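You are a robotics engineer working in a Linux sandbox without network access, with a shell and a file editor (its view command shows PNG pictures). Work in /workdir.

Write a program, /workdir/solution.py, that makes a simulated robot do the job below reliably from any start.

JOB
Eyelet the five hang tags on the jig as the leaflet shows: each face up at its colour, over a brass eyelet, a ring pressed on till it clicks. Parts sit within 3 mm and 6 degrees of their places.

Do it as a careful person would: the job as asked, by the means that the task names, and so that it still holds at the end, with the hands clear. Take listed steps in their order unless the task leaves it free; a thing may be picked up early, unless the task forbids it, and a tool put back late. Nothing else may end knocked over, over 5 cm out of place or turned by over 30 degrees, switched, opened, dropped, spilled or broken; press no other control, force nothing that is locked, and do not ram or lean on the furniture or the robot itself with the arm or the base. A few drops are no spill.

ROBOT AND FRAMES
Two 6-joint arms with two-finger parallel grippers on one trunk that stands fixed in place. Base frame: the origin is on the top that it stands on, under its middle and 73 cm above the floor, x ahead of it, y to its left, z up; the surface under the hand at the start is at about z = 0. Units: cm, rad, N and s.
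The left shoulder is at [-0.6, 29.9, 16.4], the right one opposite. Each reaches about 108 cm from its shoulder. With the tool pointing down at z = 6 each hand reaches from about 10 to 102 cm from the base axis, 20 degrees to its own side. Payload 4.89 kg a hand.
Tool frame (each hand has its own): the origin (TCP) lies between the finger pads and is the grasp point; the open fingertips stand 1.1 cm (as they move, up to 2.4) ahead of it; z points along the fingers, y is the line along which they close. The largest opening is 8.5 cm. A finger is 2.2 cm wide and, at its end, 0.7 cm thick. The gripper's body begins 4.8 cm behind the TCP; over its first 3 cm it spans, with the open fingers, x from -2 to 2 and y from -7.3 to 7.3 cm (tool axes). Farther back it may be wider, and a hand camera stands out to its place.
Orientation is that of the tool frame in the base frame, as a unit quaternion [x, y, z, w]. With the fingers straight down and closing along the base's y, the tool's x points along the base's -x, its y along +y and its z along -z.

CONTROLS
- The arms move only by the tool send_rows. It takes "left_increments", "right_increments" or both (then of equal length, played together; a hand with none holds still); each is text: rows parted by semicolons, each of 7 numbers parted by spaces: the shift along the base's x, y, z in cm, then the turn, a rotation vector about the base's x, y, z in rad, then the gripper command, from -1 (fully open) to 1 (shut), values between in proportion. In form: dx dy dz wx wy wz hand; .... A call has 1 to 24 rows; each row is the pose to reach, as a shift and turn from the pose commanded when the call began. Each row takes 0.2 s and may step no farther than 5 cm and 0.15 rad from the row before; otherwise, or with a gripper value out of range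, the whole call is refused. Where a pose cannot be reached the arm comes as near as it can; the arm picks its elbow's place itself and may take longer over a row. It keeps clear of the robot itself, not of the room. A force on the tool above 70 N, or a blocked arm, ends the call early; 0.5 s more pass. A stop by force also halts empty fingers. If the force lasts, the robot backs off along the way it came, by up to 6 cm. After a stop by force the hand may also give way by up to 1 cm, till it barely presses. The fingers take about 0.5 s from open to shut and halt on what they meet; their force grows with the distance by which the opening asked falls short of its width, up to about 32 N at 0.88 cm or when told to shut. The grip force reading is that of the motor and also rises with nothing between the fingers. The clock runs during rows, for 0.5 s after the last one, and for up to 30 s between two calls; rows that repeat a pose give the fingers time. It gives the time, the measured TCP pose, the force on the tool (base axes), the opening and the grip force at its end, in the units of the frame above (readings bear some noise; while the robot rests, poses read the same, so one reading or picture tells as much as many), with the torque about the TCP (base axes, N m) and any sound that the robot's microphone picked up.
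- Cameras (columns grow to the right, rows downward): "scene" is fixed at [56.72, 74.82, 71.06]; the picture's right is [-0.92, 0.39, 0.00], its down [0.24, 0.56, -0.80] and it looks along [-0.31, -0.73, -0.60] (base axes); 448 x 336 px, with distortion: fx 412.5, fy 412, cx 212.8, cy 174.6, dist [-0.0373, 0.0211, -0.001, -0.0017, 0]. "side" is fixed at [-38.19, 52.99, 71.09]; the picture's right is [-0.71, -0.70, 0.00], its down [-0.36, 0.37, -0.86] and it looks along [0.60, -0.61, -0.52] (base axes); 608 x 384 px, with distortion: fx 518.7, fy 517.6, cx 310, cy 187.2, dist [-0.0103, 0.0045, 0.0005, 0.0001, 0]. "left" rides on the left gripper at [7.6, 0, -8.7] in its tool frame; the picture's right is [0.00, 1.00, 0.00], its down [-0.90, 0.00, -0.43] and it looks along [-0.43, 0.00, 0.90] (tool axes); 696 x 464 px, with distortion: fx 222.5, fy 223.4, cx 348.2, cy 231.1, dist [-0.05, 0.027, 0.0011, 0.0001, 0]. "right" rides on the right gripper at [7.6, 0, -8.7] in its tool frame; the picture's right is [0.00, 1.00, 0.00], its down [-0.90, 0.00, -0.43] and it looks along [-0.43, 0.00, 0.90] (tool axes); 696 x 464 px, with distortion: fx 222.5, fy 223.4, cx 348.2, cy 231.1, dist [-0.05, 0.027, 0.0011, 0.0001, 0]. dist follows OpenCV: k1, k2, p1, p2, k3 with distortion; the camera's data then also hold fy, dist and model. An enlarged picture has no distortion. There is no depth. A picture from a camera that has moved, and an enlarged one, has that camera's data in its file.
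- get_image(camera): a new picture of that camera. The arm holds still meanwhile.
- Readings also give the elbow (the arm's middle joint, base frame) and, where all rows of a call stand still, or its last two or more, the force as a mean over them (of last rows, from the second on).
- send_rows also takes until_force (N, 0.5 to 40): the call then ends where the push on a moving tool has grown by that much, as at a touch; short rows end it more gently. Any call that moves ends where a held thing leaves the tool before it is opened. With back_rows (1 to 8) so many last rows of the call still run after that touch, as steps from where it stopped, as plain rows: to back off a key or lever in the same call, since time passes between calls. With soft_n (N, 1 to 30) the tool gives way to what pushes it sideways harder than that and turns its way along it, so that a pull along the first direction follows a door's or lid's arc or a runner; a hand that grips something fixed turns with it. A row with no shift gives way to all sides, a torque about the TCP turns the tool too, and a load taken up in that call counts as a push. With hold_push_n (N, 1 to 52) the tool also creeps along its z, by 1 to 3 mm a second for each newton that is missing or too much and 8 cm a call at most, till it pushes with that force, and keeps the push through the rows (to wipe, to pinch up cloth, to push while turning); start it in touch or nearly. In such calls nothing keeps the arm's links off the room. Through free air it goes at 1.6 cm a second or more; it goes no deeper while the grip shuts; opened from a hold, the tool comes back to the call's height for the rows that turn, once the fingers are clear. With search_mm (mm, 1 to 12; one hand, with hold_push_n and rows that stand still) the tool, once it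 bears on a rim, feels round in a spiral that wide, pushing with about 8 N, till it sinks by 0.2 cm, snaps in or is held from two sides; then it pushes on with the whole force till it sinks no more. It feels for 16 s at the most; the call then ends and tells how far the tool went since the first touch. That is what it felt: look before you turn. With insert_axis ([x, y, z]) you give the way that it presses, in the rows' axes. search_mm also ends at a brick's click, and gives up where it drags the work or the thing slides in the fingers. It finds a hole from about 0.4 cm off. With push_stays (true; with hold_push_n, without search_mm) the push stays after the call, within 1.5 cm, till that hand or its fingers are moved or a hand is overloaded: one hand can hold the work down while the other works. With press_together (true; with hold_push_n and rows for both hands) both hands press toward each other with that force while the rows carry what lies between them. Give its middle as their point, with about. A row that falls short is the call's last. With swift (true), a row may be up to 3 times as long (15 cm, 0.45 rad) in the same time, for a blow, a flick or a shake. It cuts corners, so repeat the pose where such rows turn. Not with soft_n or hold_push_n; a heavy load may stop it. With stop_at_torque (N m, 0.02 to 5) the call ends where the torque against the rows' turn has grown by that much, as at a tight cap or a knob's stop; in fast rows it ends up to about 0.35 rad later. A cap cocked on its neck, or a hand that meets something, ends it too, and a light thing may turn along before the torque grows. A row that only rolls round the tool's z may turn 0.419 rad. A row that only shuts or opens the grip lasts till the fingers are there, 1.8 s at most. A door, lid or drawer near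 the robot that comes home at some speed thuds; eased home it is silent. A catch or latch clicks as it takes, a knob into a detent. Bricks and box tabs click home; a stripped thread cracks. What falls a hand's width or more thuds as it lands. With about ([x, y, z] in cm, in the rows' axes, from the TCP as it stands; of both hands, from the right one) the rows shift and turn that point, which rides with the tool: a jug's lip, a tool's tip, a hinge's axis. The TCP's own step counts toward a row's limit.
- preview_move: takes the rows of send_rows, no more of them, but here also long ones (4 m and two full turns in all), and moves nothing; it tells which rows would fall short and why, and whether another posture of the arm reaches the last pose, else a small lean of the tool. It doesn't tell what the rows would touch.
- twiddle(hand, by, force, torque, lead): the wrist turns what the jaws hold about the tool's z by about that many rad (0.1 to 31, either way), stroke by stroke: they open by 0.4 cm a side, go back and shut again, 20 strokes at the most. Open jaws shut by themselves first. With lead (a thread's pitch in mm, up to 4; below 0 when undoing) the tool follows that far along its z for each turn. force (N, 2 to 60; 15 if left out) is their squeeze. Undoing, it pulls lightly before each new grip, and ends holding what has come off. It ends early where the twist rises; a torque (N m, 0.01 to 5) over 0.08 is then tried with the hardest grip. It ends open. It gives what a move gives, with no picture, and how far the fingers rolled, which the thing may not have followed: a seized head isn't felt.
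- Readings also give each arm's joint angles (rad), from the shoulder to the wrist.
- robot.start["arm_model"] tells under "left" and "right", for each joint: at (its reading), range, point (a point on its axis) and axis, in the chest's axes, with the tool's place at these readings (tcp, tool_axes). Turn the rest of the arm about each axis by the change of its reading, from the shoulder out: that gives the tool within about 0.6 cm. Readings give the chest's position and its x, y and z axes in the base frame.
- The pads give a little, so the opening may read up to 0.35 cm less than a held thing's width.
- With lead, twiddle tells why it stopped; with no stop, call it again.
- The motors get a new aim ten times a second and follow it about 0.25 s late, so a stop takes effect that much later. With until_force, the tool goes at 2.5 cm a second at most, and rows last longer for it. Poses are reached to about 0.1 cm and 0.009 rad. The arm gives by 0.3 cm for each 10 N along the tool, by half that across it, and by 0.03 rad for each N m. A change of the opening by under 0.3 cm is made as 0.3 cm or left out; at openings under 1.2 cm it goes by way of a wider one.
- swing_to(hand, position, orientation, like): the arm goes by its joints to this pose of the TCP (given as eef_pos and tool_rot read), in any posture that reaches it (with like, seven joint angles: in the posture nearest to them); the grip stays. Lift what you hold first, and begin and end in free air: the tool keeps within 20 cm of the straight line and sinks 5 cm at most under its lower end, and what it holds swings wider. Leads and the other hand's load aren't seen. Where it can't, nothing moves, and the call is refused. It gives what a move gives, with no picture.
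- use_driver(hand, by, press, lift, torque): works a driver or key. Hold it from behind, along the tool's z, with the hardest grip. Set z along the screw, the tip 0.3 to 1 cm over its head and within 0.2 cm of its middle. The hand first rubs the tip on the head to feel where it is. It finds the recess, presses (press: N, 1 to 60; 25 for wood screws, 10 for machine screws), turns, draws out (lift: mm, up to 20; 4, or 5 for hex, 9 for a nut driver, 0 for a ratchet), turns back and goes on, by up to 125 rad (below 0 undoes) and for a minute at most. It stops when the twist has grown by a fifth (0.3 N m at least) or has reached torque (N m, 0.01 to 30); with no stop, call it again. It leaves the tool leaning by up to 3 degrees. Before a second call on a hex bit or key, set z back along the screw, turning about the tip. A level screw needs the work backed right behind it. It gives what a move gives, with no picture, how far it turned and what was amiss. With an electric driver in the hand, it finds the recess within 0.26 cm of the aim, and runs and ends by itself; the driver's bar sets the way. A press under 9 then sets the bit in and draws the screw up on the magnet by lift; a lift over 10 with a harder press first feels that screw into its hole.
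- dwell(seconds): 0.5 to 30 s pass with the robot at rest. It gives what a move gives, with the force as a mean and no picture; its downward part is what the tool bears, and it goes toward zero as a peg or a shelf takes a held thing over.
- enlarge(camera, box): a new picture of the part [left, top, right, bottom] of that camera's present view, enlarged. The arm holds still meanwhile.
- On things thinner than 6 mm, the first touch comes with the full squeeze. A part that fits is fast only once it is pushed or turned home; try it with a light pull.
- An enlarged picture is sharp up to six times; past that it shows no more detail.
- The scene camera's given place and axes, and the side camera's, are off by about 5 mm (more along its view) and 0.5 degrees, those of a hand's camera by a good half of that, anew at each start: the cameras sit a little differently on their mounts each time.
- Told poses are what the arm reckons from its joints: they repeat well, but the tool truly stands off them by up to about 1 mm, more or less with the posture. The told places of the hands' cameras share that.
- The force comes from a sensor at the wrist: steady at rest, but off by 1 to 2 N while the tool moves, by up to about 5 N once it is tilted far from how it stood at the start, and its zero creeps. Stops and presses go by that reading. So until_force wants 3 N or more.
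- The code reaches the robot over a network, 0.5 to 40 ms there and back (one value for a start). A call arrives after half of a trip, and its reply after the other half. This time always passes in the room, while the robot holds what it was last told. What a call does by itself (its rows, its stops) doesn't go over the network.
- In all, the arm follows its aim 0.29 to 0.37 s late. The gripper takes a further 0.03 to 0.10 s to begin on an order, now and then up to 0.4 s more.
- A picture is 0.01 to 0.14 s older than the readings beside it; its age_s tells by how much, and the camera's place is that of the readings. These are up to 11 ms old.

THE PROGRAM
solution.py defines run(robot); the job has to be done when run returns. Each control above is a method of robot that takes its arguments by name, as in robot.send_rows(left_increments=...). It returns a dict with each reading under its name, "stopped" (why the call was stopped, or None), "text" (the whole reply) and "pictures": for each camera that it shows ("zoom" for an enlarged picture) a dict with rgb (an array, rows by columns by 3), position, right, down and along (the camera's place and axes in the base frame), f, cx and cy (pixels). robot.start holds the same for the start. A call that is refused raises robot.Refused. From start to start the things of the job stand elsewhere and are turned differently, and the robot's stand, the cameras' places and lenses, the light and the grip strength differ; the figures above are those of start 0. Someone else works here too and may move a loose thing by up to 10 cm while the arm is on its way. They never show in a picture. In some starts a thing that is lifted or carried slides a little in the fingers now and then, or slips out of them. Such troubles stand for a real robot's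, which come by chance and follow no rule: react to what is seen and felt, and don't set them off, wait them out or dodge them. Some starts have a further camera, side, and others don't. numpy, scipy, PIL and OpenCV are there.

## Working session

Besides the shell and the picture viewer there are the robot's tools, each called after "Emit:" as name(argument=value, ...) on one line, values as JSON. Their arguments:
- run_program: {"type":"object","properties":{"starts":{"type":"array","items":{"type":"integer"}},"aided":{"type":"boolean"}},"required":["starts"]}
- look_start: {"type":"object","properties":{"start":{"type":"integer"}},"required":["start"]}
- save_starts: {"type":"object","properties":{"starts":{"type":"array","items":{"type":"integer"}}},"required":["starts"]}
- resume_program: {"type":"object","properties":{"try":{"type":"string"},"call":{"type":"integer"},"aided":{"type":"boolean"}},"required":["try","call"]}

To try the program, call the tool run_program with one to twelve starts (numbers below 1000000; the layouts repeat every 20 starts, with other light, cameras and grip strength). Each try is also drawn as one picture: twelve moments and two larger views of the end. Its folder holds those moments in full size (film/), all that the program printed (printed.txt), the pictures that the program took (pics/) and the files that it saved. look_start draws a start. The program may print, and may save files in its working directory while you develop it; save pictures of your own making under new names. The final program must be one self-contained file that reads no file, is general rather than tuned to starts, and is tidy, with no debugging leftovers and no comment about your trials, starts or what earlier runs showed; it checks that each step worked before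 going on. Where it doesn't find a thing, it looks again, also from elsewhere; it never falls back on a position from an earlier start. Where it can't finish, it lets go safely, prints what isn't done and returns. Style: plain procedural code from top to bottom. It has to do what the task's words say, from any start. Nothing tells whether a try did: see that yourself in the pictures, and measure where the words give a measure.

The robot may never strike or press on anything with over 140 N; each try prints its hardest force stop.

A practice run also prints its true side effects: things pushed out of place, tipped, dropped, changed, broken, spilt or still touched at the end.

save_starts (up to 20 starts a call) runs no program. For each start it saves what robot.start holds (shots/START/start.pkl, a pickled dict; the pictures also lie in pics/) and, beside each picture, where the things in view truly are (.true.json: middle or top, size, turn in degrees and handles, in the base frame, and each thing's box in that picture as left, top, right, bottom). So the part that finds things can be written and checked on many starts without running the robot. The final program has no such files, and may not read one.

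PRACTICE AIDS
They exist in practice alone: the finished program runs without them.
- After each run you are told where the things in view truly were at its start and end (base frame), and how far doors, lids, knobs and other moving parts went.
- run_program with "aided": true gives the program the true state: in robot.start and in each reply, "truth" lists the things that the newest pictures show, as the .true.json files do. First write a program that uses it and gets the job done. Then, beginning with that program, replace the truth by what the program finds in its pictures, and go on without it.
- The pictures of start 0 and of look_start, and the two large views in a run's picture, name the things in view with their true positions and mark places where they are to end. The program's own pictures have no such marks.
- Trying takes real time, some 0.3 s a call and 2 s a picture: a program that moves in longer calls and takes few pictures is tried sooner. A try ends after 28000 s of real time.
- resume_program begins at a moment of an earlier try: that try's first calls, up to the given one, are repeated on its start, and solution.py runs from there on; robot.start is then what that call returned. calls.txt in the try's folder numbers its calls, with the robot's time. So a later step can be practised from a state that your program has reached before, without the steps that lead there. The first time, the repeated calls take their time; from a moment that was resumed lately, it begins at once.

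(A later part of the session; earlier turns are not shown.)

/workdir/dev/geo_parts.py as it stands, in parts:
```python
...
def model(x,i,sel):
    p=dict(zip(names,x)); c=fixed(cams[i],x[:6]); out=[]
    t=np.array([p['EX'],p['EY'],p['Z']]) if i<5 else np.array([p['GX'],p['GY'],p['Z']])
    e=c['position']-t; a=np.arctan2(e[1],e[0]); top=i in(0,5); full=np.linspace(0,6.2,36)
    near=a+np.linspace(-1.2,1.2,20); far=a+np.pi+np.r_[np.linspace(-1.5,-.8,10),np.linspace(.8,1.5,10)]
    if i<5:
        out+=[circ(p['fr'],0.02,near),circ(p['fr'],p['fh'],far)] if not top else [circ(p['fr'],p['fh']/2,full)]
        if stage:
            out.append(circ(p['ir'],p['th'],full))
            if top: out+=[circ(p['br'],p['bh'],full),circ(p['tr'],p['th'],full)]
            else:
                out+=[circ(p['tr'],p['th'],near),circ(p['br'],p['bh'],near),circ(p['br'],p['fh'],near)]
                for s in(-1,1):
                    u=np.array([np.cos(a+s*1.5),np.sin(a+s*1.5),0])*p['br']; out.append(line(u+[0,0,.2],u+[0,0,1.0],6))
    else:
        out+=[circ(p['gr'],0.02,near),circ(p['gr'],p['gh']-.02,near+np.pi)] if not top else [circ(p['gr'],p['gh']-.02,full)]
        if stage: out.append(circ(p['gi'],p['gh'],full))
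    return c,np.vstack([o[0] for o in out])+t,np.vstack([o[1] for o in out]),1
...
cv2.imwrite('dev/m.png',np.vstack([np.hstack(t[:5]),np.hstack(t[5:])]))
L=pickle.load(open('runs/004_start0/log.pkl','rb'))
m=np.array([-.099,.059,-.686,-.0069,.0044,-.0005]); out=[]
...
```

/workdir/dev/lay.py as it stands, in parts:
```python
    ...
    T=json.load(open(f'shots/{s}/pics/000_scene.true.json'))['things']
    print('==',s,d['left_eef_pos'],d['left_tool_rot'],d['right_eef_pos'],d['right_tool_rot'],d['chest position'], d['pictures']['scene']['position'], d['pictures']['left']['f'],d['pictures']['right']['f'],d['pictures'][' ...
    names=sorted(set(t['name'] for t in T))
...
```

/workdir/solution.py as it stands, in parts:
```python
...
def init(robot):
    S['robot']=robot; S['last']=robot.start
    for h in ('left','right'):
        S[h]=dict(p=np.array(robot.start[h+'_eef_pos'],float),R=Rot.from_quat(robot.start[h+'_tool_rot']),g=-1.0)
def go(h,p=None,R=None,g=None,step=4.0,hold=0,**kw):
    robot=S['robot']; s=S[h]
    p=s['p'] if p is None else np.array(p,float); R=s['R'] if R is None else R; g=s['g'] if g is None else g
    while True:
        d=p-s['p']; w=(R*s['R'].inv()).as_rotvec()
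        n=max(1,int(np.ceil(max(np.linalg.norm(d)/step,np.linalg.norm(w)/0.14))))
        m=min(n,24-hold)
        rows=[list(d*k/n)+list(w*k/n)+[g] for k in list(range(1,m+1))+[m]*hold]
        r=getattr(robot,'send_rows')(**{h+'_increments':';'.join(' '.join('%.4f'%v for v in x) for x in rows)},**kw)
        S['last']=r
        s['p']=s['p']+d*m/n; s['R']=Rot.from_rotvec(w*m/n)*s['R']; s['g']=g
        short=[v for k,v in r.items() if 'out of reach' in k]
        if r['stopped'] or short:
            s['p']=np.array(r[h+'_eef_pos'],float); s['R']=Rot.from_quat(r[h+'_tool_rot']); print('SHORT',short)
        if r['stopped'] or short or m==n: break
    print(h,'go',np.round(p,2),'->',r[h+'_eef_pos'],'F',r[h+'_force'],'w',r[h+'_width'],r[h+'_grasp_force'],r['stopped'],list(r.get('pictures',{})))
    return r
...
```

View /workdir/dev/m.png

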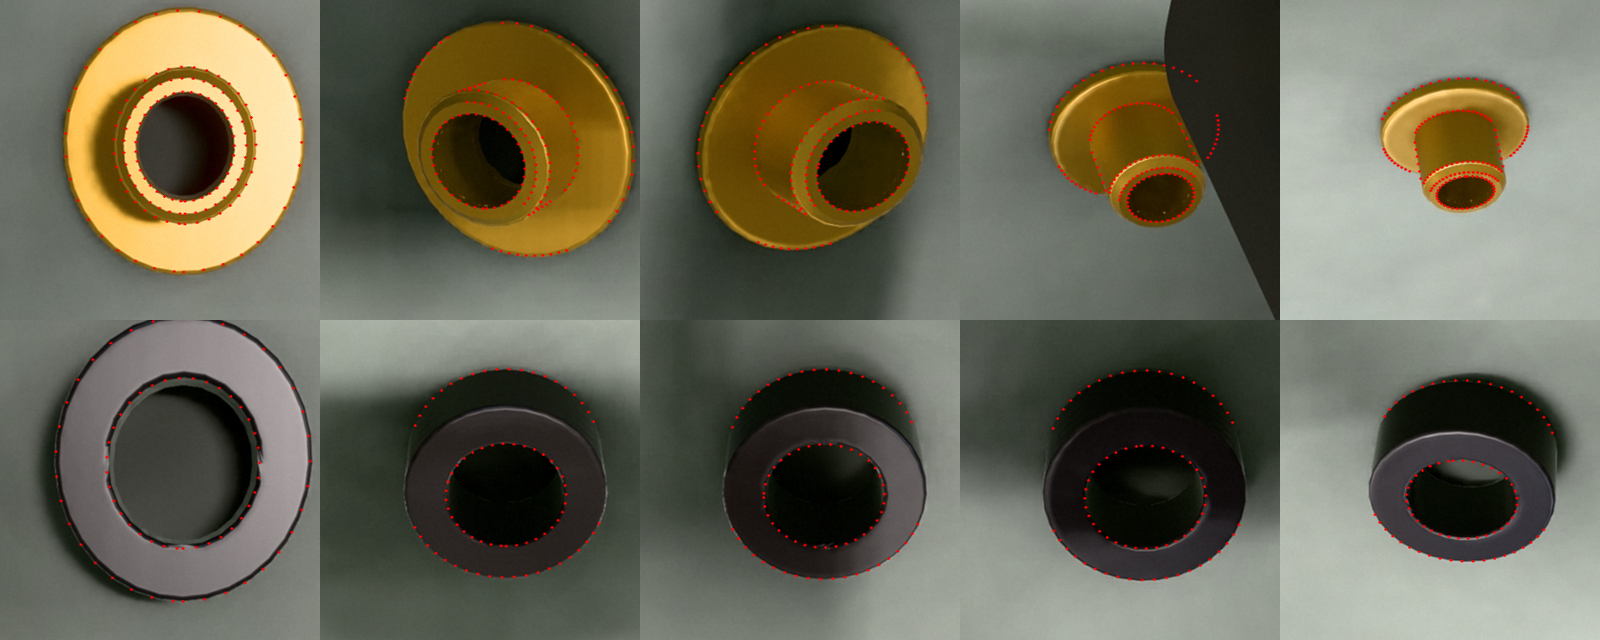

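View /workdir/dev/m2.png

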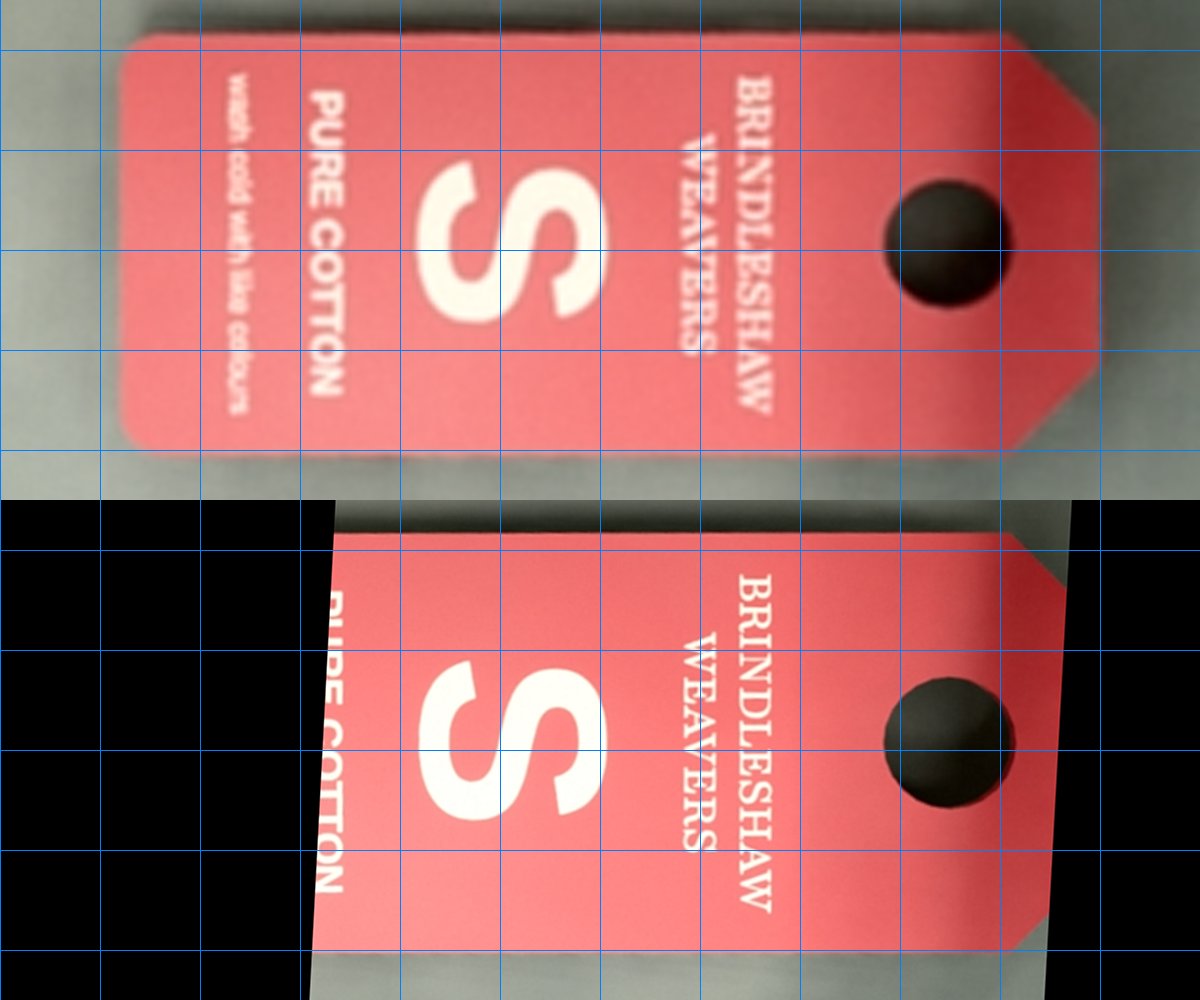

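```bash
cd /workdir; mkdir -p dev/src; cat > dev/src/10_geometry.py <<'E'


# ---------------------------------------------------------------- poses (4 x 4 matrices)

def frame(position=(0, 0, 0), turn=(0, 0, 0)):
    pose = np.eye(4)
    pose[:3, :3] = Rotation.from_rotvec(turn).as_matrix()
    pose[:3, 3] = position
    return pose


def carry(pose, points):
    return np.asarray(points, float) @ pose[:3, :3].T + pose[:3, 3]


def shifted(pose, shift):
    return frame(shift) @ pose


def nudged(pose, step):
    """The pose shifted by step[:3] and turned about its own origin by step[3:6], in base axes."""
    return frame(pose[:3, 3] + step[:3], step[3:6]) @ frame(-pose[:3, 3]) @ pose


def change(old, new):
    """The step with which nudged() takes old to new."""
    turn = Rotation.from_matrix(new[:3, :3] @ old[:3, :3].T).as_rotvec()
    return np.r_[new[:3, 3] - old[:3, 3], turn]


def direction(angle):
    return np.array([np.cos(angle), np.sin(angle), 0.0])


def bearing(vector):
    return np.arctan2(vector[1], vector[0])


def wrapped(angle):
    return (angle + np.pi) % (2 * np.pi) - np.pi


def tilt(pose):
    return np.arccos(np.clip(pose[2, 2], -1, 1))


def apart(a, b):
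    """Level distance between two poses."""
    return np.hypot(*(a[:2, 3] - b[:2, 3]))


def tool_pose(position, yaw, pitch=0.0):
    """Fingers down and the camera behind them as seen along yaw; pitch leans the wrist forward."""
    return frame(position, (0, 0, yaw)) @ frame(turn=(0, np.pi + pitch, 0))


def tool_yaw(tool):
    return bearing(tool[:3, 1]) - np.pi / 2
E
cat > dev/src/20_shapes.py <<'E'


# ---------------------------------------------------------------- shapes of the things
# A shape holds points on its rims (place, outward normal, which way the adjoining flat face looks,
# whether the rim shows even where it is no outline), its round walls, and solids that hide things.

def round_rim(radius, z, face, crease=False, hole=False, at=(0, 0), count=36):
    angle = np.arange(count) * 2 * np.pi / count
    out = np.c_[np.cos(angle), np.sin(angle), 0 * angle]
    return np.c_[out * radius + (*at, z), -out if hole else out, np.tile((face, crease), (count, 1))]


def straight_rim(corners, z, face, crease=False, spacing=0.4, inset=0.2):
    """Rim of a polygon whose corners run anticlockwise."""
    rows = []
    for a, b in zip(np.array(corners, float), np.roll(corners, -1, axis=0)):
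        length = np.linalg.norm(b - a)
        along = (b - a) / length
        for s in np.linspace(inset, length - inset, max(2, int(length / spacing))):
            rows.append([*(a + s * along), z, along[1], -along[0], 0, face, crease])
    return np.array(rows)


def rectangle(x, y, half_x, half_y):
    return [(x - half_x, y - half_y), (x + half_x, y - half_y), (x + half_x, y + half_y), (x - half_x, y + half_y)]


def block(low, high, bore=-1.0):
    return np.eye(4), np.array(low, float), np.array(high, float), bore, np.inf


def tube(bore, radius, z0, z1, at=(0, 0)):
    return frame((*at, 0)), np.array([-radius, -radius, z0]), np.array([radius, radius, z1]), bore, radius


def solids_at(solids, pose):
    return [(pose @ solid[0], *solid[1:]) for solid in solids]


def eyelet_shape():
    """Origin under the flange, z up the barrel."""
    rims = [round_rim(FLANGE_R, 0, -1, count=48), round_rim(FLANGE_R, FLANGE_H, 1, count=48),
            round_rim(BARREL_R, FLANGE_H, -1, count=24), round_rim(BARREL_R, SHOULDER_H, 1, True, count=24),
            round_rim(LIP_R, EYELET_H, 1, True, count=24), round_rim(BORE_R, EYELET_H, 1, True, True),
            round_rim(BORE_R, 0, -1, True, True, count=24)]
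    solids = [tube(BORE_R, FLANGE_R, 0, FLANGE_H), tube(BORE_R, BARREL_R, 0, SHOULDER_H),
              tube(BORE_R, LIP_R, 0, EYELET_H)]
    return dict(rims=np.vstack(rims), walls=[(BARREL_R, FLANGE_H, SHOULDER_H)], solids=solids, size=1.3, level=0.6)


def ring_shape():
    """Origin in the middle of the lower face."""
    rims = [round_rim(RING_R, 0, -1, True, count=48), round_rim(RING_R, RING_H, 1, True, count=48),
            round_rim(RING_BORE_R, 0, -1, True, True), round_rim(RING_BORE_R, RING_H, 1, True, True)]
    return dict(rims=np.vstack(rims), walls=[(RING_R, 0, RING_H)], solids=[tube(RING_BORE_R, RING_R, 0, RING_H)],
                size=1.3, level=0.45)


def tag_shape():
    """Origin under the hole, x toward the pointed end."""
    half = TAG_W / 2
    outline = [(-TAG_TAIL, -half), (TAG_NOSE - TAG_CUT, -half), (TAG_NOSE, TAG_CUT - half),
               (TAG_NOSE, half - TAG_CUT), (TAG_NOSE - TAG_CUT, half), (-TAG_TAIL, half)]
    rims = [straight_rim(outline, z, face, spacing=0.25, inset=0.35) for z, face in ((0, -1), (TAG_H, 1))]
    rims += [round_rim(HOLE_R, z, face, hole=True) for z, face in ((0, -1), (TAG_H, 1))]
    solids = [block((-TAG_TAIL, -half, 0), (TAG_NOSE - TAG_CUT, half, TAG_H), HOLE_R),
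              block((0, TAG_CUT - half, 0), (TAG_NOSE, half - TAG_CUT, TAG_H), HOLE_R)]
    return dict(rims=np.vstack(rims), walls=[], solids=solids, size=8.7, level=TAG_H)


def jig_shape():
    """Origin in the middle of the plate's top, x along the row, y from the rests toward the anvils."""
    rims = [straight_rim(rectangle(0, 0, *PLATE_HALF), -0.03, 1, spacing=0.8, inset=0.6)]
    solids = [block((-PLATE_HALF[0], -PLATE_HALF[1], -PLATE_H), (*PLATE_HALF, -0.03))]
    for x in STATION_X:
        rest = rectangle(x, REST_Y, *REST_HALF)
        rims += [round_rim(ANVIL_R, z, face, at=(x, ANVIL_Y), count=24) for z, face in ((0, -1), (ANVIL_H, 1))]
        rims += [straight_rim(rest, 0, -1, inset=0.3), straight_rim(rest, REST_H, 1, inset=0.3),
                 straight_rim(rectangle(x + PATCH_AT[0], PATCH_AT[1], *PATCH_HALF), 0, 1, True, inset=0.3)]
        solids += [tube(-1, ANVIL_R, 0, ANVIL_H, (x, ANVIL_Y)), tube(-1, PIN_R, 0, PIN_TOP, (x, ANVIL_Y)),
                   block((*rest[0], 0), (*rest[2], REST_H))]
        for ear in (x - EAR_X, x + EAR_X):
            solids.append(block((ear - 0.4, rest[0][1] - 0.1, 0.6), (ear + 0.4, rest[2][1] + 0.1, PIN_TOP)))
    return dict(rims=np.vstack(rims), walls=[], solids=solids, size=18.0, level=0.3)


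SHAPES = {"eyelet": eyelet_shape(), "ring": ring_shape(), "tag": tag_shape(), "jig": jig_shape()}


def finger_tip(opening):
    """How far the fingertips stand ahead of the TCP: each finger swings on a link."""
    return np.sqrt(5.75 ** 2 - (opening / 2 - 0.55) ** 2) - 3.3


def gripper_solids(opening, margin=0.0):
    """Pads, finger backs and body in the tool frame."""
    tip, gap = finger_tip(opening), opening / 2
    parts = [((-2.0, -7.3, -8.0), (2.0, 7.3, -4.8))]
    for low, high in (((-1.1, gap, tip - 3.8), (1.1, gap + 0.75, tip)),
                      ((-0.75, gap + 0.7, tip - 3.8), (0.75, gap + 1.4, tip - 0.55)),
                      ((-1.9, min(gap, 1.0), -8.0), (1.9, 7.3, tip - 4.4)),
                      ((-1.4, gap, tip - 5.0), (1.4, gap + 2.2, tip - 3.2))):
        parts += [(low, high), ((low[0], -high[1], low[2]), (high[0], -low[1], high[2]))]
    return [block(np.array(low) - margin, np.array(high) + margin) for low, high in parts]


def hidden(points, eye, solids):
    """Which points a solid hides from the eye."""
    covered = np.zeros(len(points), bool)
    for pose, low, high, bore, radius in solids:
        start = (points - pose[:3, 3]) @ pose[:3, :3]
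        ray = (eye - points) @ pose[:3, :3] + 1e-9
        a, b = (low + 0.01 - start) / ray, (high - 0.01 - start) / ray
        first, last = np.maximum(np.minimum(a, b).max(1), 0), np.minimum(np.maximum(a, b).min(1), 1)
        hit = first < last
        if hit.any() and (bore > 0 or np.isfinite(radius)):
            start, ray = start[:, :2], ray[:, :2]
            nearest = np.clip(-(start * ray).sum(1) / (ray * ray).sum(1), first, last)
            near, enter, leave = (np.linalg.norm(start + t[:, None] * ray, axis=1) for t in (nearest, first, last))
            hit &= (near < radius - 0.01) & (np.maximum(enter, leave) > bore + 0.01)
        covered |= hit
    return covered


def shown_edges(shape, pose, eye, blockers=()):
    """Points and tangents, in the shape's frame, of the edges that the eye sees."""
    own_eye = carry(inv(pose), eye)
    rims = shape["rims"]
    sight = own_eye - rims[:, :3]
    side, flat = (sight * rims[:, 3:6]).sum(1) > 0, sight[:, 2] * rims[:, 6] > 0
    rims = rims[(side ^ flat) | (side & flat & (rims[:, 7] > 0))]
    points, tangents = [rims[:, :3]], [np.cross(UP, rims[:, 3:6])]
    away = np.hypot(*own_eye[:2])
    for radius, z0, z1 in shape["walls"]:
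        if away > 3 * radius:
            heights = np.linspace(z0 + 0.12, z1 - 0.12, 2 + int(5 * away / np.linalg.norm(own_eye)))
            for turn in np.array([-1, 1]) * np.arccos(radius / away):
                points.append(radius * direction(bearing(own_eye) + turn) + heights[:, None] * UP)
                tangents.append(np.tile(UP, (len(heights), 1)))
    points, tangents = np.vstack(points), np.vstack(tangents)
    seen = ~hidden(points, own_eye, shape["solids"]) & ~hidden(carry(pose, points), eye, blockers)
    return points[seen], tangents[seen]
E
cat > dev/src/30_vision.py <<'E'


# ---------------------------------------------------------------- fitting shapes to pictures

def camera_pose(picture):
    pose = frame(picture["position"])
    pose[:3, :3] = Rotation.from_matrix(np.c_[picture["right"], picture["down"], picture["along"]]).as_matrix()
    return pose


def lens_of(picture):
    dist = picture.get("dist")
    return (picture["f"], picture.get("fy") or picture["f"], picture["cx"], picture["cy"],
            np.zeros(5) if dist is None else np.array(dist, float))


def to_pixels(camera, lens, points):
    """Pixels of points in the base frame; what lies far outside the view is sent off the picture."""
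    fx, fy, cx, cy, (k1, k2, p1, p2, k3) = lens
    local = (points - camera[:3, 3]) @ camera[:3, :3]
    depth = np.maximum(local[..., 2], 0.01)
    x, y = np.clip(local[..., 0] / depth, -3, 3), np.clip(local[..., 1] / depth, -3, 3)
    r2 = x * x + y * y
    bend = 1 + r2 * (k1 + r2 * (k2 + r2 * k3))
    return np.stack([fx * (x * bend + 2 * p1 * x * y + p2 * (r2 + 2 * x * x)) + cx,
                     fy * (y * bend + 2 * p2 * x * y + p1 * (r2 + 2 * y * y)) + cy], -1)


def make_view(picture, mount, mount_error, opening):
    """A hand camera's picture with the camera's corrected pose and the gripper that blocks its sight."""
    told = camera_pose(picture)
    tool = told @ inv(mount)
    image = cv2.GaussianBlur(np.asarray(picture["rgb"], np.float32), (0, 0), 0.9)
    return dict(image=image, lens=lens_of(picture), told=told, camera=told @ mount_error, tool=tool,
                opening=opening, gripper=solids_at(gripper_solids(opening), tool))


def sample(image, pixels):
    pixels = pixels.astype(np.float32)
    return cv2.remap(image, pixels[..., 0], pixels[..., 1], cv2.INTER_CUBIC, borderMode=cv2.BORDER_REPLICATE)


def in_picture(view, pixels, margin=3):
    height, width = view["image"].shape[:2]
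    return ((pixels > margin) & (pixels < (width - 1 - margin, height - 1 - margin))).all(-1)


def colour_at(view, points, blockers=()):
    """Median colour of the points that can be seen, or None."""
    pixels = to_pixels(view["camera"], view["lens"], points)
    seen = in_picture(view, pixels) & ~hidden(points, view["camera"][:3, 3], view["gripper"] + list(blockers))
    return np.median(sample(view["image"], pixels[None, seen])[0], axis=0) if seen.mean() > 0.3 else None


def plan_view(view, centre, half, scale):
    """The picture laid out on the level plane through centre: image, its points, and where it is valid."""
    steps = np.arange(-half, half + 1) / scale
    points = centre + np.stack([*np.meshgrid(steps, steps), np.zeros((len(steps),) * 2)], -1)
    pixels = to_pixels(view["camera"], view["lens"], points)
    shrink = view["lens"][0] / np.linalg.norm(view["camera"][:3, 3] - centre) / scale
    image = cv2.GaussianBlur(view["image"], (0, 0), 0.4 * shrink) if shrink > 1.5 else view["image"]
    coarse = points[::3, ::3]
    free = ~hidden(coarse.reshape(-1, 3), view["camera"][:3, 3], view["gripper"]).reshape(coarse.shape[:2])
    free = free.repeat(3, 0).repeat(3, 1)[:len(steps), :len(steps)]
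    return sample(image, pixels), points, in_picture(view, pixels) & free


def edge_maps(image, valid):
    """For eight directions, how plainly (0 to 1) an edge runs across that direction at each pixel."""
    tone = cv2.GaussianBlur(np.sqrt(np.maximum(image, 0) + 8), (0, 0), 0.8)
    gx, gy = cv2.Sobel(tone, cv2.CV_32F, 1, 0) / 8, cv2.Sobel(tone, cv2.CV_32F, 0, 1) / 8
    xx, xy, yy = (gx * gx).sum(2), (gx * gy).sum(2), (gy * gy).sum(2)
    floor = 0.02 + 4 * np.median((xx + yy)[valid]) if valid.any() else 1.0
    maps = []
    for angle in np.arange(8) * np.pi / 8:
        c, s = np.cos(angle), np.sin(angle)
        across = xx * c * c + 2 * xy * c * s + yy * s * s
        maps.append(np.where(valid, across / (across + 3 * (xx + yy - across) + floor), 0.2).astype(np.float32))
    return maps


def search(view, shape, guesses, reach, scale, blockers=(), count=1):
    """Slides each guess over its level by up to reach. Gives the best (score, pose) pairs, well apart."""
    eye = view["camera"][:3, 3]
    centre = carry(guesses[0], (0, 0, shape["level"]))
    slide = int(np.ceil(reach * scale))
    half = slide + int((1.15 * shape["size"] + 1.0) * scale)
    image, _, valid = plan_view(view, centre, half, scale)
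    maps = edge_maps(image, valid)
    best = np.zeros((2 * slide + 1,) * 2, np.float32)
    which = np.zeros(best.shape, int)
    for index, guess in enumerate(guesses):
        points, tangents = shown_edges(shape, guess, eye, blockers)
        if len(points) < 12:
            continue
        ends = carry(guess, np.stack([points, points + 0.01 * tangents]))
        cast = (eye + (ends - eye) * (centre[2] - eye[2]) / (ends[..., 2:] - eye[2]) - centre)[..., :2] * scale
        run = cast[1] - cast[0]
        turns = np.round(np.arctan2(run[:, 0], -run[:, 1]) * 8 / np.pi).astype(int) % 8
        cells = np.clip(np.round(cast[0]).astype(int) + half - slide, 0, 2 * (half - slide))
        total = np.zeros_like(best)
        for (column, row), turn in zip(cells, turns):
            total += maps[turn][row:row + len(best), column:column + len(best)]
        total /= len(cells) + 8
        which[total > best] = index
        best = np.maximum(best, total)
    found = []
    for _ in range(count):
        row, column = np.unravel_index(best.argmax(), best.shape)
        shift = np.array([column - slide, row - slide, 0]) / scale
        found.append((float(best[row, column]), shifted(guesses[which[row, column]], shift)))
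        cv2.circle(best, (int(column), int(row)), int(1.5 * scale), 0, -1)
    return found


def match_edges(view, points, tangents, reach):
    """Finds the nearest clear edge across each point. Gives its pixel, its normal and a weight."""
    pixels = to_pixels(view["camera"], view["lens"], points)
    run = to_pixels(view["camera"], view["lens"], points + 0.01 * tangents) - pixels
    run /= np.linalg.norm(run, axis=1, keepdims=True) + 1e-12
    normals = run[:, ::-1] * (1, -1)
    offsets = np.arange(-reach - 1, reach + 1.01, 0.5)
    across = pixels[:, None] + offsets[:, None] * normals[:, None]
    profile = sum(sample(view["image"], across + along * run[:, None]) for along in (-1.5, 0, 1.5)) / 3
    slope = np.linalg.norm(profile[:, 2:] - profile[:, :-2], axis=2)
    before, here, after = slope[:, :-2], slope[:, 1:-1], slope[:, 2:]
    offsets = offsets[2:-2]
    contrast = here / np.sqrt(np.maximum(profile[:, 2:-2].mean(2), 0) + 20)
    merit = np.sqrt(contrast) * np.exp(-0.7 * (offsets / reach) ** 2) * ((here >= before) & (here >= after))
    pick = np.arange(len(points)), merit.argmax(1)
    a, b, c = before[pick], here[pick], after[pick]
    offset = offsets[pick[1]] + 0.5 * np.clip((a - c) / (2 * (a - 2 * b + c) - 1e-6), -0.5, 0.5)
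    weights = (merit[pick] > 0) * contrast[pick] ** 2 / (contrast[pick] ** 2 + 0.3 ** 2)
    return pixels + offset[:, None] * normals, normals, weights * in_picture(view, pixels, reach + 2)


def solve(misfit, weights, start, spread, tolerance):
    """Robust least squares on the edges' misfit; each unknown is held toward 0 by its spread."""
    unknowns = start.copy()
    for _ in range(3):
        errors = misfit(unknowns)
        slopes = np.stack([(misfit(unknowns + step) - errors) / 1e-4 for step in 1e-4 * np.eye(len(spread))], 1)
        trust = weights / (1 + (errors / tolerance) ** 2) / EDGE_ERROR ** 2
        normal = slopes.T @ (slopes * trust[:, None]) + np.diag(spread ** -2.0)
        unknowns = unknowns - np.linalg.solve(normal, slopes.T @ (trust * errors) + unknowns / spread ** 2)
    return unknowns


def fit(view, shape, pose, spread, reaches, blockers=(), expected=None):
    """Draws a shape onto the picture's edges; spread says how far it may stray from the expected pose.

    Gives the pose and the share of its edges that the picture confirms.
    """
    expected = pose if expected is None else expected
    step = change(expected, pose)
    blockers = view["gripper"] + list(blockers)
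    for reach in reaches:
        points, tangents = shown_edges(shape, pose, view["camera"][:3, 3], blockers)
        inside = in_picture(view, to_pixels(view["camera"], view["lens"], carry(pose, points)), reach + 2)
        if inside.sum() < 20:
            return pose, 0.0
        points, tangents = points[inside], tangents[inside]
        pixels, normals, weights = match_edges(view, carry(pose, points), tangents @ pose[:3, :3].T, reach)

        def misfit(trial):
            drawn = to_pixels(view["camera"], view["lens"], carry(nudged(expected, trial), points))
            return ((drawn - pixels) * normals).sum(1)

        step = solve(misfit, weights, step, np.array(spread, float), 0.2 + 0.25 * reach)
        pose = nudged(expected, step)
    return pose, float(np.mean(weights * np.exp(-(misfit(step) / 1.5) ** 2)))
E
cat > dev/src/00_head.py <<'E'
"""Eyelets five hang tags on the jig: eyelets onto the pins, tags over them, rings pressed on.

Units are cm, rad and N. Everything is found with the two hand cameras, by fitting shapes to edges.
"""
import cv2
import numpy as np
from numpy.linalg import inv
from scipy.optimize import linear_sum_assignment
from scipy.spatial.transform import Rotation

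UP = np.array([0.0, 0.0, 1.0])

# Sizes of the parts.
FLANGE_R, FLANGE_H = 1.08, 0.2
BARREL_R, SHOULDER_H, LIP_R, BORE_R, EYELET_H = 0.595, 1.09, 0.51, 0.41, 1.2
RING_R, RING_BORE_R, RING_H = 1.08, 0.645, 0.9
TAG_W, TAG_H, TAG_NOSE, TAG_TAIL, TAG_CUT, HOLE_R = 4.2, 0.2, 1.5, 8.3, 0.9, 0.655
MAT_H, STAND_H = 0.6, 0.9

# Sizes of the jig, from the middle of its plate's top.
PLATE_HALF, PLATE_H = (16.5, 6.4), 1.6
STATION_X = 6.4 * np.arange(-2, 3)
ANVIL_Y, ANVIL_R, ANVIL_H, PIN_R, PIN_TOP = 3.75, 1.29, 0.8, 0.37, 1.7
REST_Y, REST_HALF, REST_H, EAR_X = -3.65, (2.7, 0.59), 0.98, 2.45
PATCH_AT, PATCH_HALF = (-1.2, -5.55), (1.0, 0.73)

EDGE_ERROR = 2.0  # px; generous, as neighbouring edge points err together
E
cat > dev/lib.py <<'E'
import os; os.environ.setdefault('OMP_NUM_THREADS','1'); os.environ.setdefault('OPENBLAS_NUM_THREADS','1')
import glob,pickle,time,sys
exec(compile(''.join(open(f).read() for f in sorted(glob.glob('/workdir/dev/src/*.py'))),'src','exec'))
np.set_printoptions(precision=3,suppress=True,linewidth=170)
def overlay(view,items,crop=None,size=None):
    im=np.clip(view['image'],0,255).astype(np.uint8)[:,:,::-1].copy(); U=[]
    for shape,pose,*b in items:
        P,T=shown_edges(shape,pose,view['camera'][:3,3],view['gripper']+list(b[0] if b else []))
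        for u,v in to_pixels(view['camera'],view['lens'],carry(pose,P)):
            if abs(u)<2000 and abs(v)<2000: cv2.circle(im,(int(u*16),int(v*16)),10,(255,0,255),-1,cv2.LINE_AA,4)
    return im
def sheet(ims,cols,out,scale=1):
    H=max(i.shape[0] for i in ims);W=max(i.shape[1] for i in ims)
    ims=[cv2.copyMakeBorder(i,0,H-i.shape[0],0,W-i.shape[1],0) for i in ims]
    while len(ims)%cols: ims.append(ims[0]*0)
    im=np.vstack([np.hstack(ims[i:i+cols]) for i in range(0,len(ims),cols)])
    cv2.imwrite(out,cv2.resize(im,None,fx=scale,fy=scale,interpolation=cv2.INTER_AREA))
E
cat > dev/t1.py <<'E'
exec(open('/workdir/dev/lib.py').read())
L=pickle.load(open('runs/004_start0/log.pkl','rb'))
mount=frame((7.63,0,-8.65)); mount[:3,:3]=Rotation.from_matrix(np.array([[0,1,0],[-.9027,0,-.4302],[-.4302,0,.9027]]).T).as_matrix()
ims=[]
for i in (0,3,6,9):
    v=make_view(L[i]['cam'],mount,np.eye(4),8.5)
    t=time.time()
    r=search(v,SHAPES['jig'],[frame((25,0,2.2),(0,0,a)) for a in np.arange(0,2*np.pi,0.035)],15,3,count=3)
    t1=time.time()
    p,s=fit(v,SHAPES['jig'],r[0][1],[1,1,1,.02,.02,.1],(8,5,3,2,2))
    print([round(x[0],2) for x in r],p[:3,3],change(np.eye(4),p)[3:],s,t1-t,time.time()-t1)
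    ims.append(overlay(v,[(SHAPES['jig'],p)]))
sheet(ims,2,'dev/m.png')
E
python3 dev/t1.py
```

```text
[0.66, 0.57, 0.56] [26.811  0.719  1.298] [-0.002 -0.003  0.713] 0.8759892384306542 0.7308144569396973 0.03072333335876465
[0.65, 0.55, 0.54] [26.705  0.874  1.361] [-0.013 -0.007  0.71 ] 0.8950798209587756 0.737330436706543 0.03425955772399902
[0.65, 0.57, 0.53] [26.685  0.646  1.337] [0.003 0.001 0.71 ] 0.8691512851655055 0.7537367343902588 0.03276205062866211
[0.59, 0.56, 0.5] [26.537  0.782  1.311] [-0.009 -0.006  0.712] 0.8810368868538075 0.769477367401123 0.033410072326660156
```

```bash
cd /workdir; cat > dev/src/40_motion.py <<'E'


# ---------------------------------------------------------------- the robot: readings, pictures, moves

def tool_now(job, hand):
    reading = job["reading"]
    return frame(reading[hand + "_eef_pos"], Rotation.from_quat(reading[hand + "_tool_rot"]).as_rotvec())


def opening_now(job, hand):
    return job["reading"][hand + "_width"]


def look(job, hand, centre=None, radius=0.0):
    """A picture from a hand's camera; with centre, enlarged to show radius around that point."""
    arm = job[hand]
    if centre is None:
        picture = job["robot"].get_image(camera=hand)["pictures"][hand]
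    else:
        camera = tool_now(job, hand) @ arm["mount"] @ arm["mount_error"]
        ball = centre + radius * np.vstack([camera[:3, :3].T, -camera[:3, :3].T])
        pixels = to_pixels(camera, arm["lens"], ball)
        size = np.array(arm["picture_size"])
        half = size / 2 * np.clip((np.ptp(pixels, axis=0) / size).max(), 1 / 6, 0.95)
        middle = np.clip((pixels.min(0) + pixels.max(0)) / 2, half, size - half)
        box = [int(round(value)) for value in (*(middle - half), *(middle + half))]
        picture = job["robot"].enlarge(camera=hand, box=box)["pictures"]["zoom"]
    return make_view(picture, arm["mount"], arm["mount_error"], opening_now(job, hand))


def rows_text(origin, poses, opening):
    grip = np.clip(1 - 2 * opening / FULL_OPENING, -1, 1)
    return ";".join(" ".join("%.4f" % value for value in (*change(origin, pose), grip)) for pose in poses)


def play(job, hand, poses, **options):
    """One call through the poses. Gives the reason why it did not run out, or None."""
    rows = rows_text(tool_now(job, hand), poses, job[hand]["opening"])
    reply = job["robot"].send_rows(**{hand + "_increments": rows}, **options)
    job["reading"] = reply
    return reply["stopped"] or next((name for name in reply if "out of reach" in name), None)


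def steps_through(start, waypoints, stride):
    poses = []
    for goal in waypoints:
        step = change(start, goal)
        count = max(1, int(np.ceil(max(np.linalg.norm(step[:3]) / stride, np.linalg.norm(step[3:]) / 0.14))))
        poses += [nudged(start, step * (index + 1) / count) for index in range(count)]
        start = goal
    return poses


def move(job, hand, waypoints, stride=3.5, rest=1, **options):
    """Straight moves through the waypoints. Gives the reason why the hand did not arrive, or None."""
    poses = steps_through(tool_now(job, hand), waypoints, stride) + [waypoints[-1]] * rest
    while poses:
        count = len(poses) if len(poses) <= 21 else 18
        trouble = play(job, hand, poses[:count], **options)
        if trouble:
            return trouble
        poses = poses[count:]
    return None


def set_opening(job, hand, opening):
    job[hand]["opening"] = opening
    play(job, hand, [tool_now(job, hand)] * 3)
    return opening_now(job, hand)


def new_job(robot):
    job = dict(robot=robot, reading=robot.start)
    for hand in HANDS:
        picture = robot.start["pictures"][hand]
        model = robot.start["arm_model"][hand]
        job[hand] = dict(mount=inv(tool_now(job, hand)) @ camera_pose(picture), mount_error=np.eye(4),
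                         lens=lens_of(picture), picture_size=np.shape(picture["rgb"])[1::-1], opening=FULL_OPENING,
                         foot=np.array(model["point"][0][:2]) + robot.start["chest position"][:2])
    return job
E
cat >> dev/src/00_head.py <<'E'
HANDS = ("left", "right")
FULL_OPENING = 8.5
E
cat > dev/dbg.py <<'E'


# ---- development hooks
import pickle
np.set_printoptions(precision=3,suppress=True,linewidth=170)
VIEWS=[]
_make_view=make_view
def make_view(picture,mount,mount_error,opening):
    v=_make_view(picture,mount,mount_error,opening); v['id']=len(VIEWS)
    p=dict(picture); p['rgb']=cv2.imencode('.png',np.asarray(picture['rgb']))[1]
    pickle.dump((p,mount,mount_error,opening),open('v%03d.pkl'%v['id'],'wb')); VIEWS.append(1)
    return v
_play=play
def play(job,hand,poses,**o):
    t=_play(job,hand,poses,**o); r=job['reading']
    extra={k:v for k,v in r.items() if not any(s in k for s in ('eef_pos','tool_rot','_force','_ft_','_width','joint','_elbow','chest','truth','pictures','text','stopped')) and k!='t'}
    print('   t%.1f %s n%d'%(r['t'],hand[0],len(poses)),np.round(poses[-1][:3,3],2),'err',np.round(change(poses[-1],tool_now(job,hand))[:3],2),'F',r[hand+'_force'],'w',r[hand+'_width'],r[hand+'_grasp_force'],o or '',t or '',extra or '')
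    return t
E
cat > dev/exp1.py <<'E'


def run(robot):
    job=new_job(robot)
    for h,y in (('left',40),('right',-42)):
        t=tool_now(job,h); move(job,h,[shifted(t,(0,0,38-t[2,3])),tool_pose((38,t[1,3],38),0),tool_pose((40,y,35),0)])
    J=[t for t in robot.start['truth'] if 'jig' in t['name']][0]
    jig=frame((*J['centre'][:2],2.2),(0,0,np.radians(J['yaw'])))
    for h,y in (('left',40),('right',-42)):
        c=jig[:3,3]; head=-0.8 if h=='left' else 0.6
        move(job,h,[tool_pose(c+(0,0,22),0)])
        look(job,h)
        for yaw,z in ((head+2.3,12),(head+0.8,7),(head-0.8,12),(head-2.3,7)):
            move(job,h,[tool_pose(c+(0,0,z),wrapped(head+0.0) if 0 else yaw)]); v=look(job,h); print('told-read',change(tool_now(job,h),v['tool']))
            if z==7: look(job,h,carry(jig,(0,ANVIL_Y,.8)),2)
        move(job,h,[tool_pose(c+(0,0,8),0)])
        if robot.start['t']==0 and abs(J['yaw']-41)<2:
            for d in ((.03,0,0),(.03,0,0),(.05,0,0),(-.05,0,0),(-.1,0,0),(0,.05,0),(0,.05,0),(0,-.1,0),(0,0,-1),(0,0,-.2),(0,0,.2)):
                a=tool_now(job,h); play(job,h,[shifted(a,d)]*2); print(d,change(a,tool_now(job,h)))
            for w in (1.2,4.2):
                set_opening(job,h,w)
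                move(job,h,[tool_pose(c+(0,0,3.2),0)])
                move(job,h,[tool_pose(c+(0,0,1.7),0)],stride=.1,until_force=4)
                print(job['reading']['text']); r=robot.dwell(seconds=0.5); job['reading']=r; print('touch',w,r[h+'_eef_pos'],r[h+'_force'],finger_tip(r[h+'_width']))
                move(job,h,[tool_pose(c+(0,0,5),0)])
            set_opening(job,h,8.5)
        move(job,h,[tool_pose(c+(0,0,22),0),tool_pose((40,y,35),0)])
E
cat > dev/build.sh <<'E'
#!/bin/bash
# build.sh [extra files]: concatenates the sources (and development extras) into solution.py
cd /workdir; cat dev/src/*.py "$@" > solution.py; python3 -m py_compile solution.py && wc -l solution.py
E
chmod +x dev/build.sh; dev/build.sh dev/dbg.py dev/exp1.py
```

```text
525 solution.py
```

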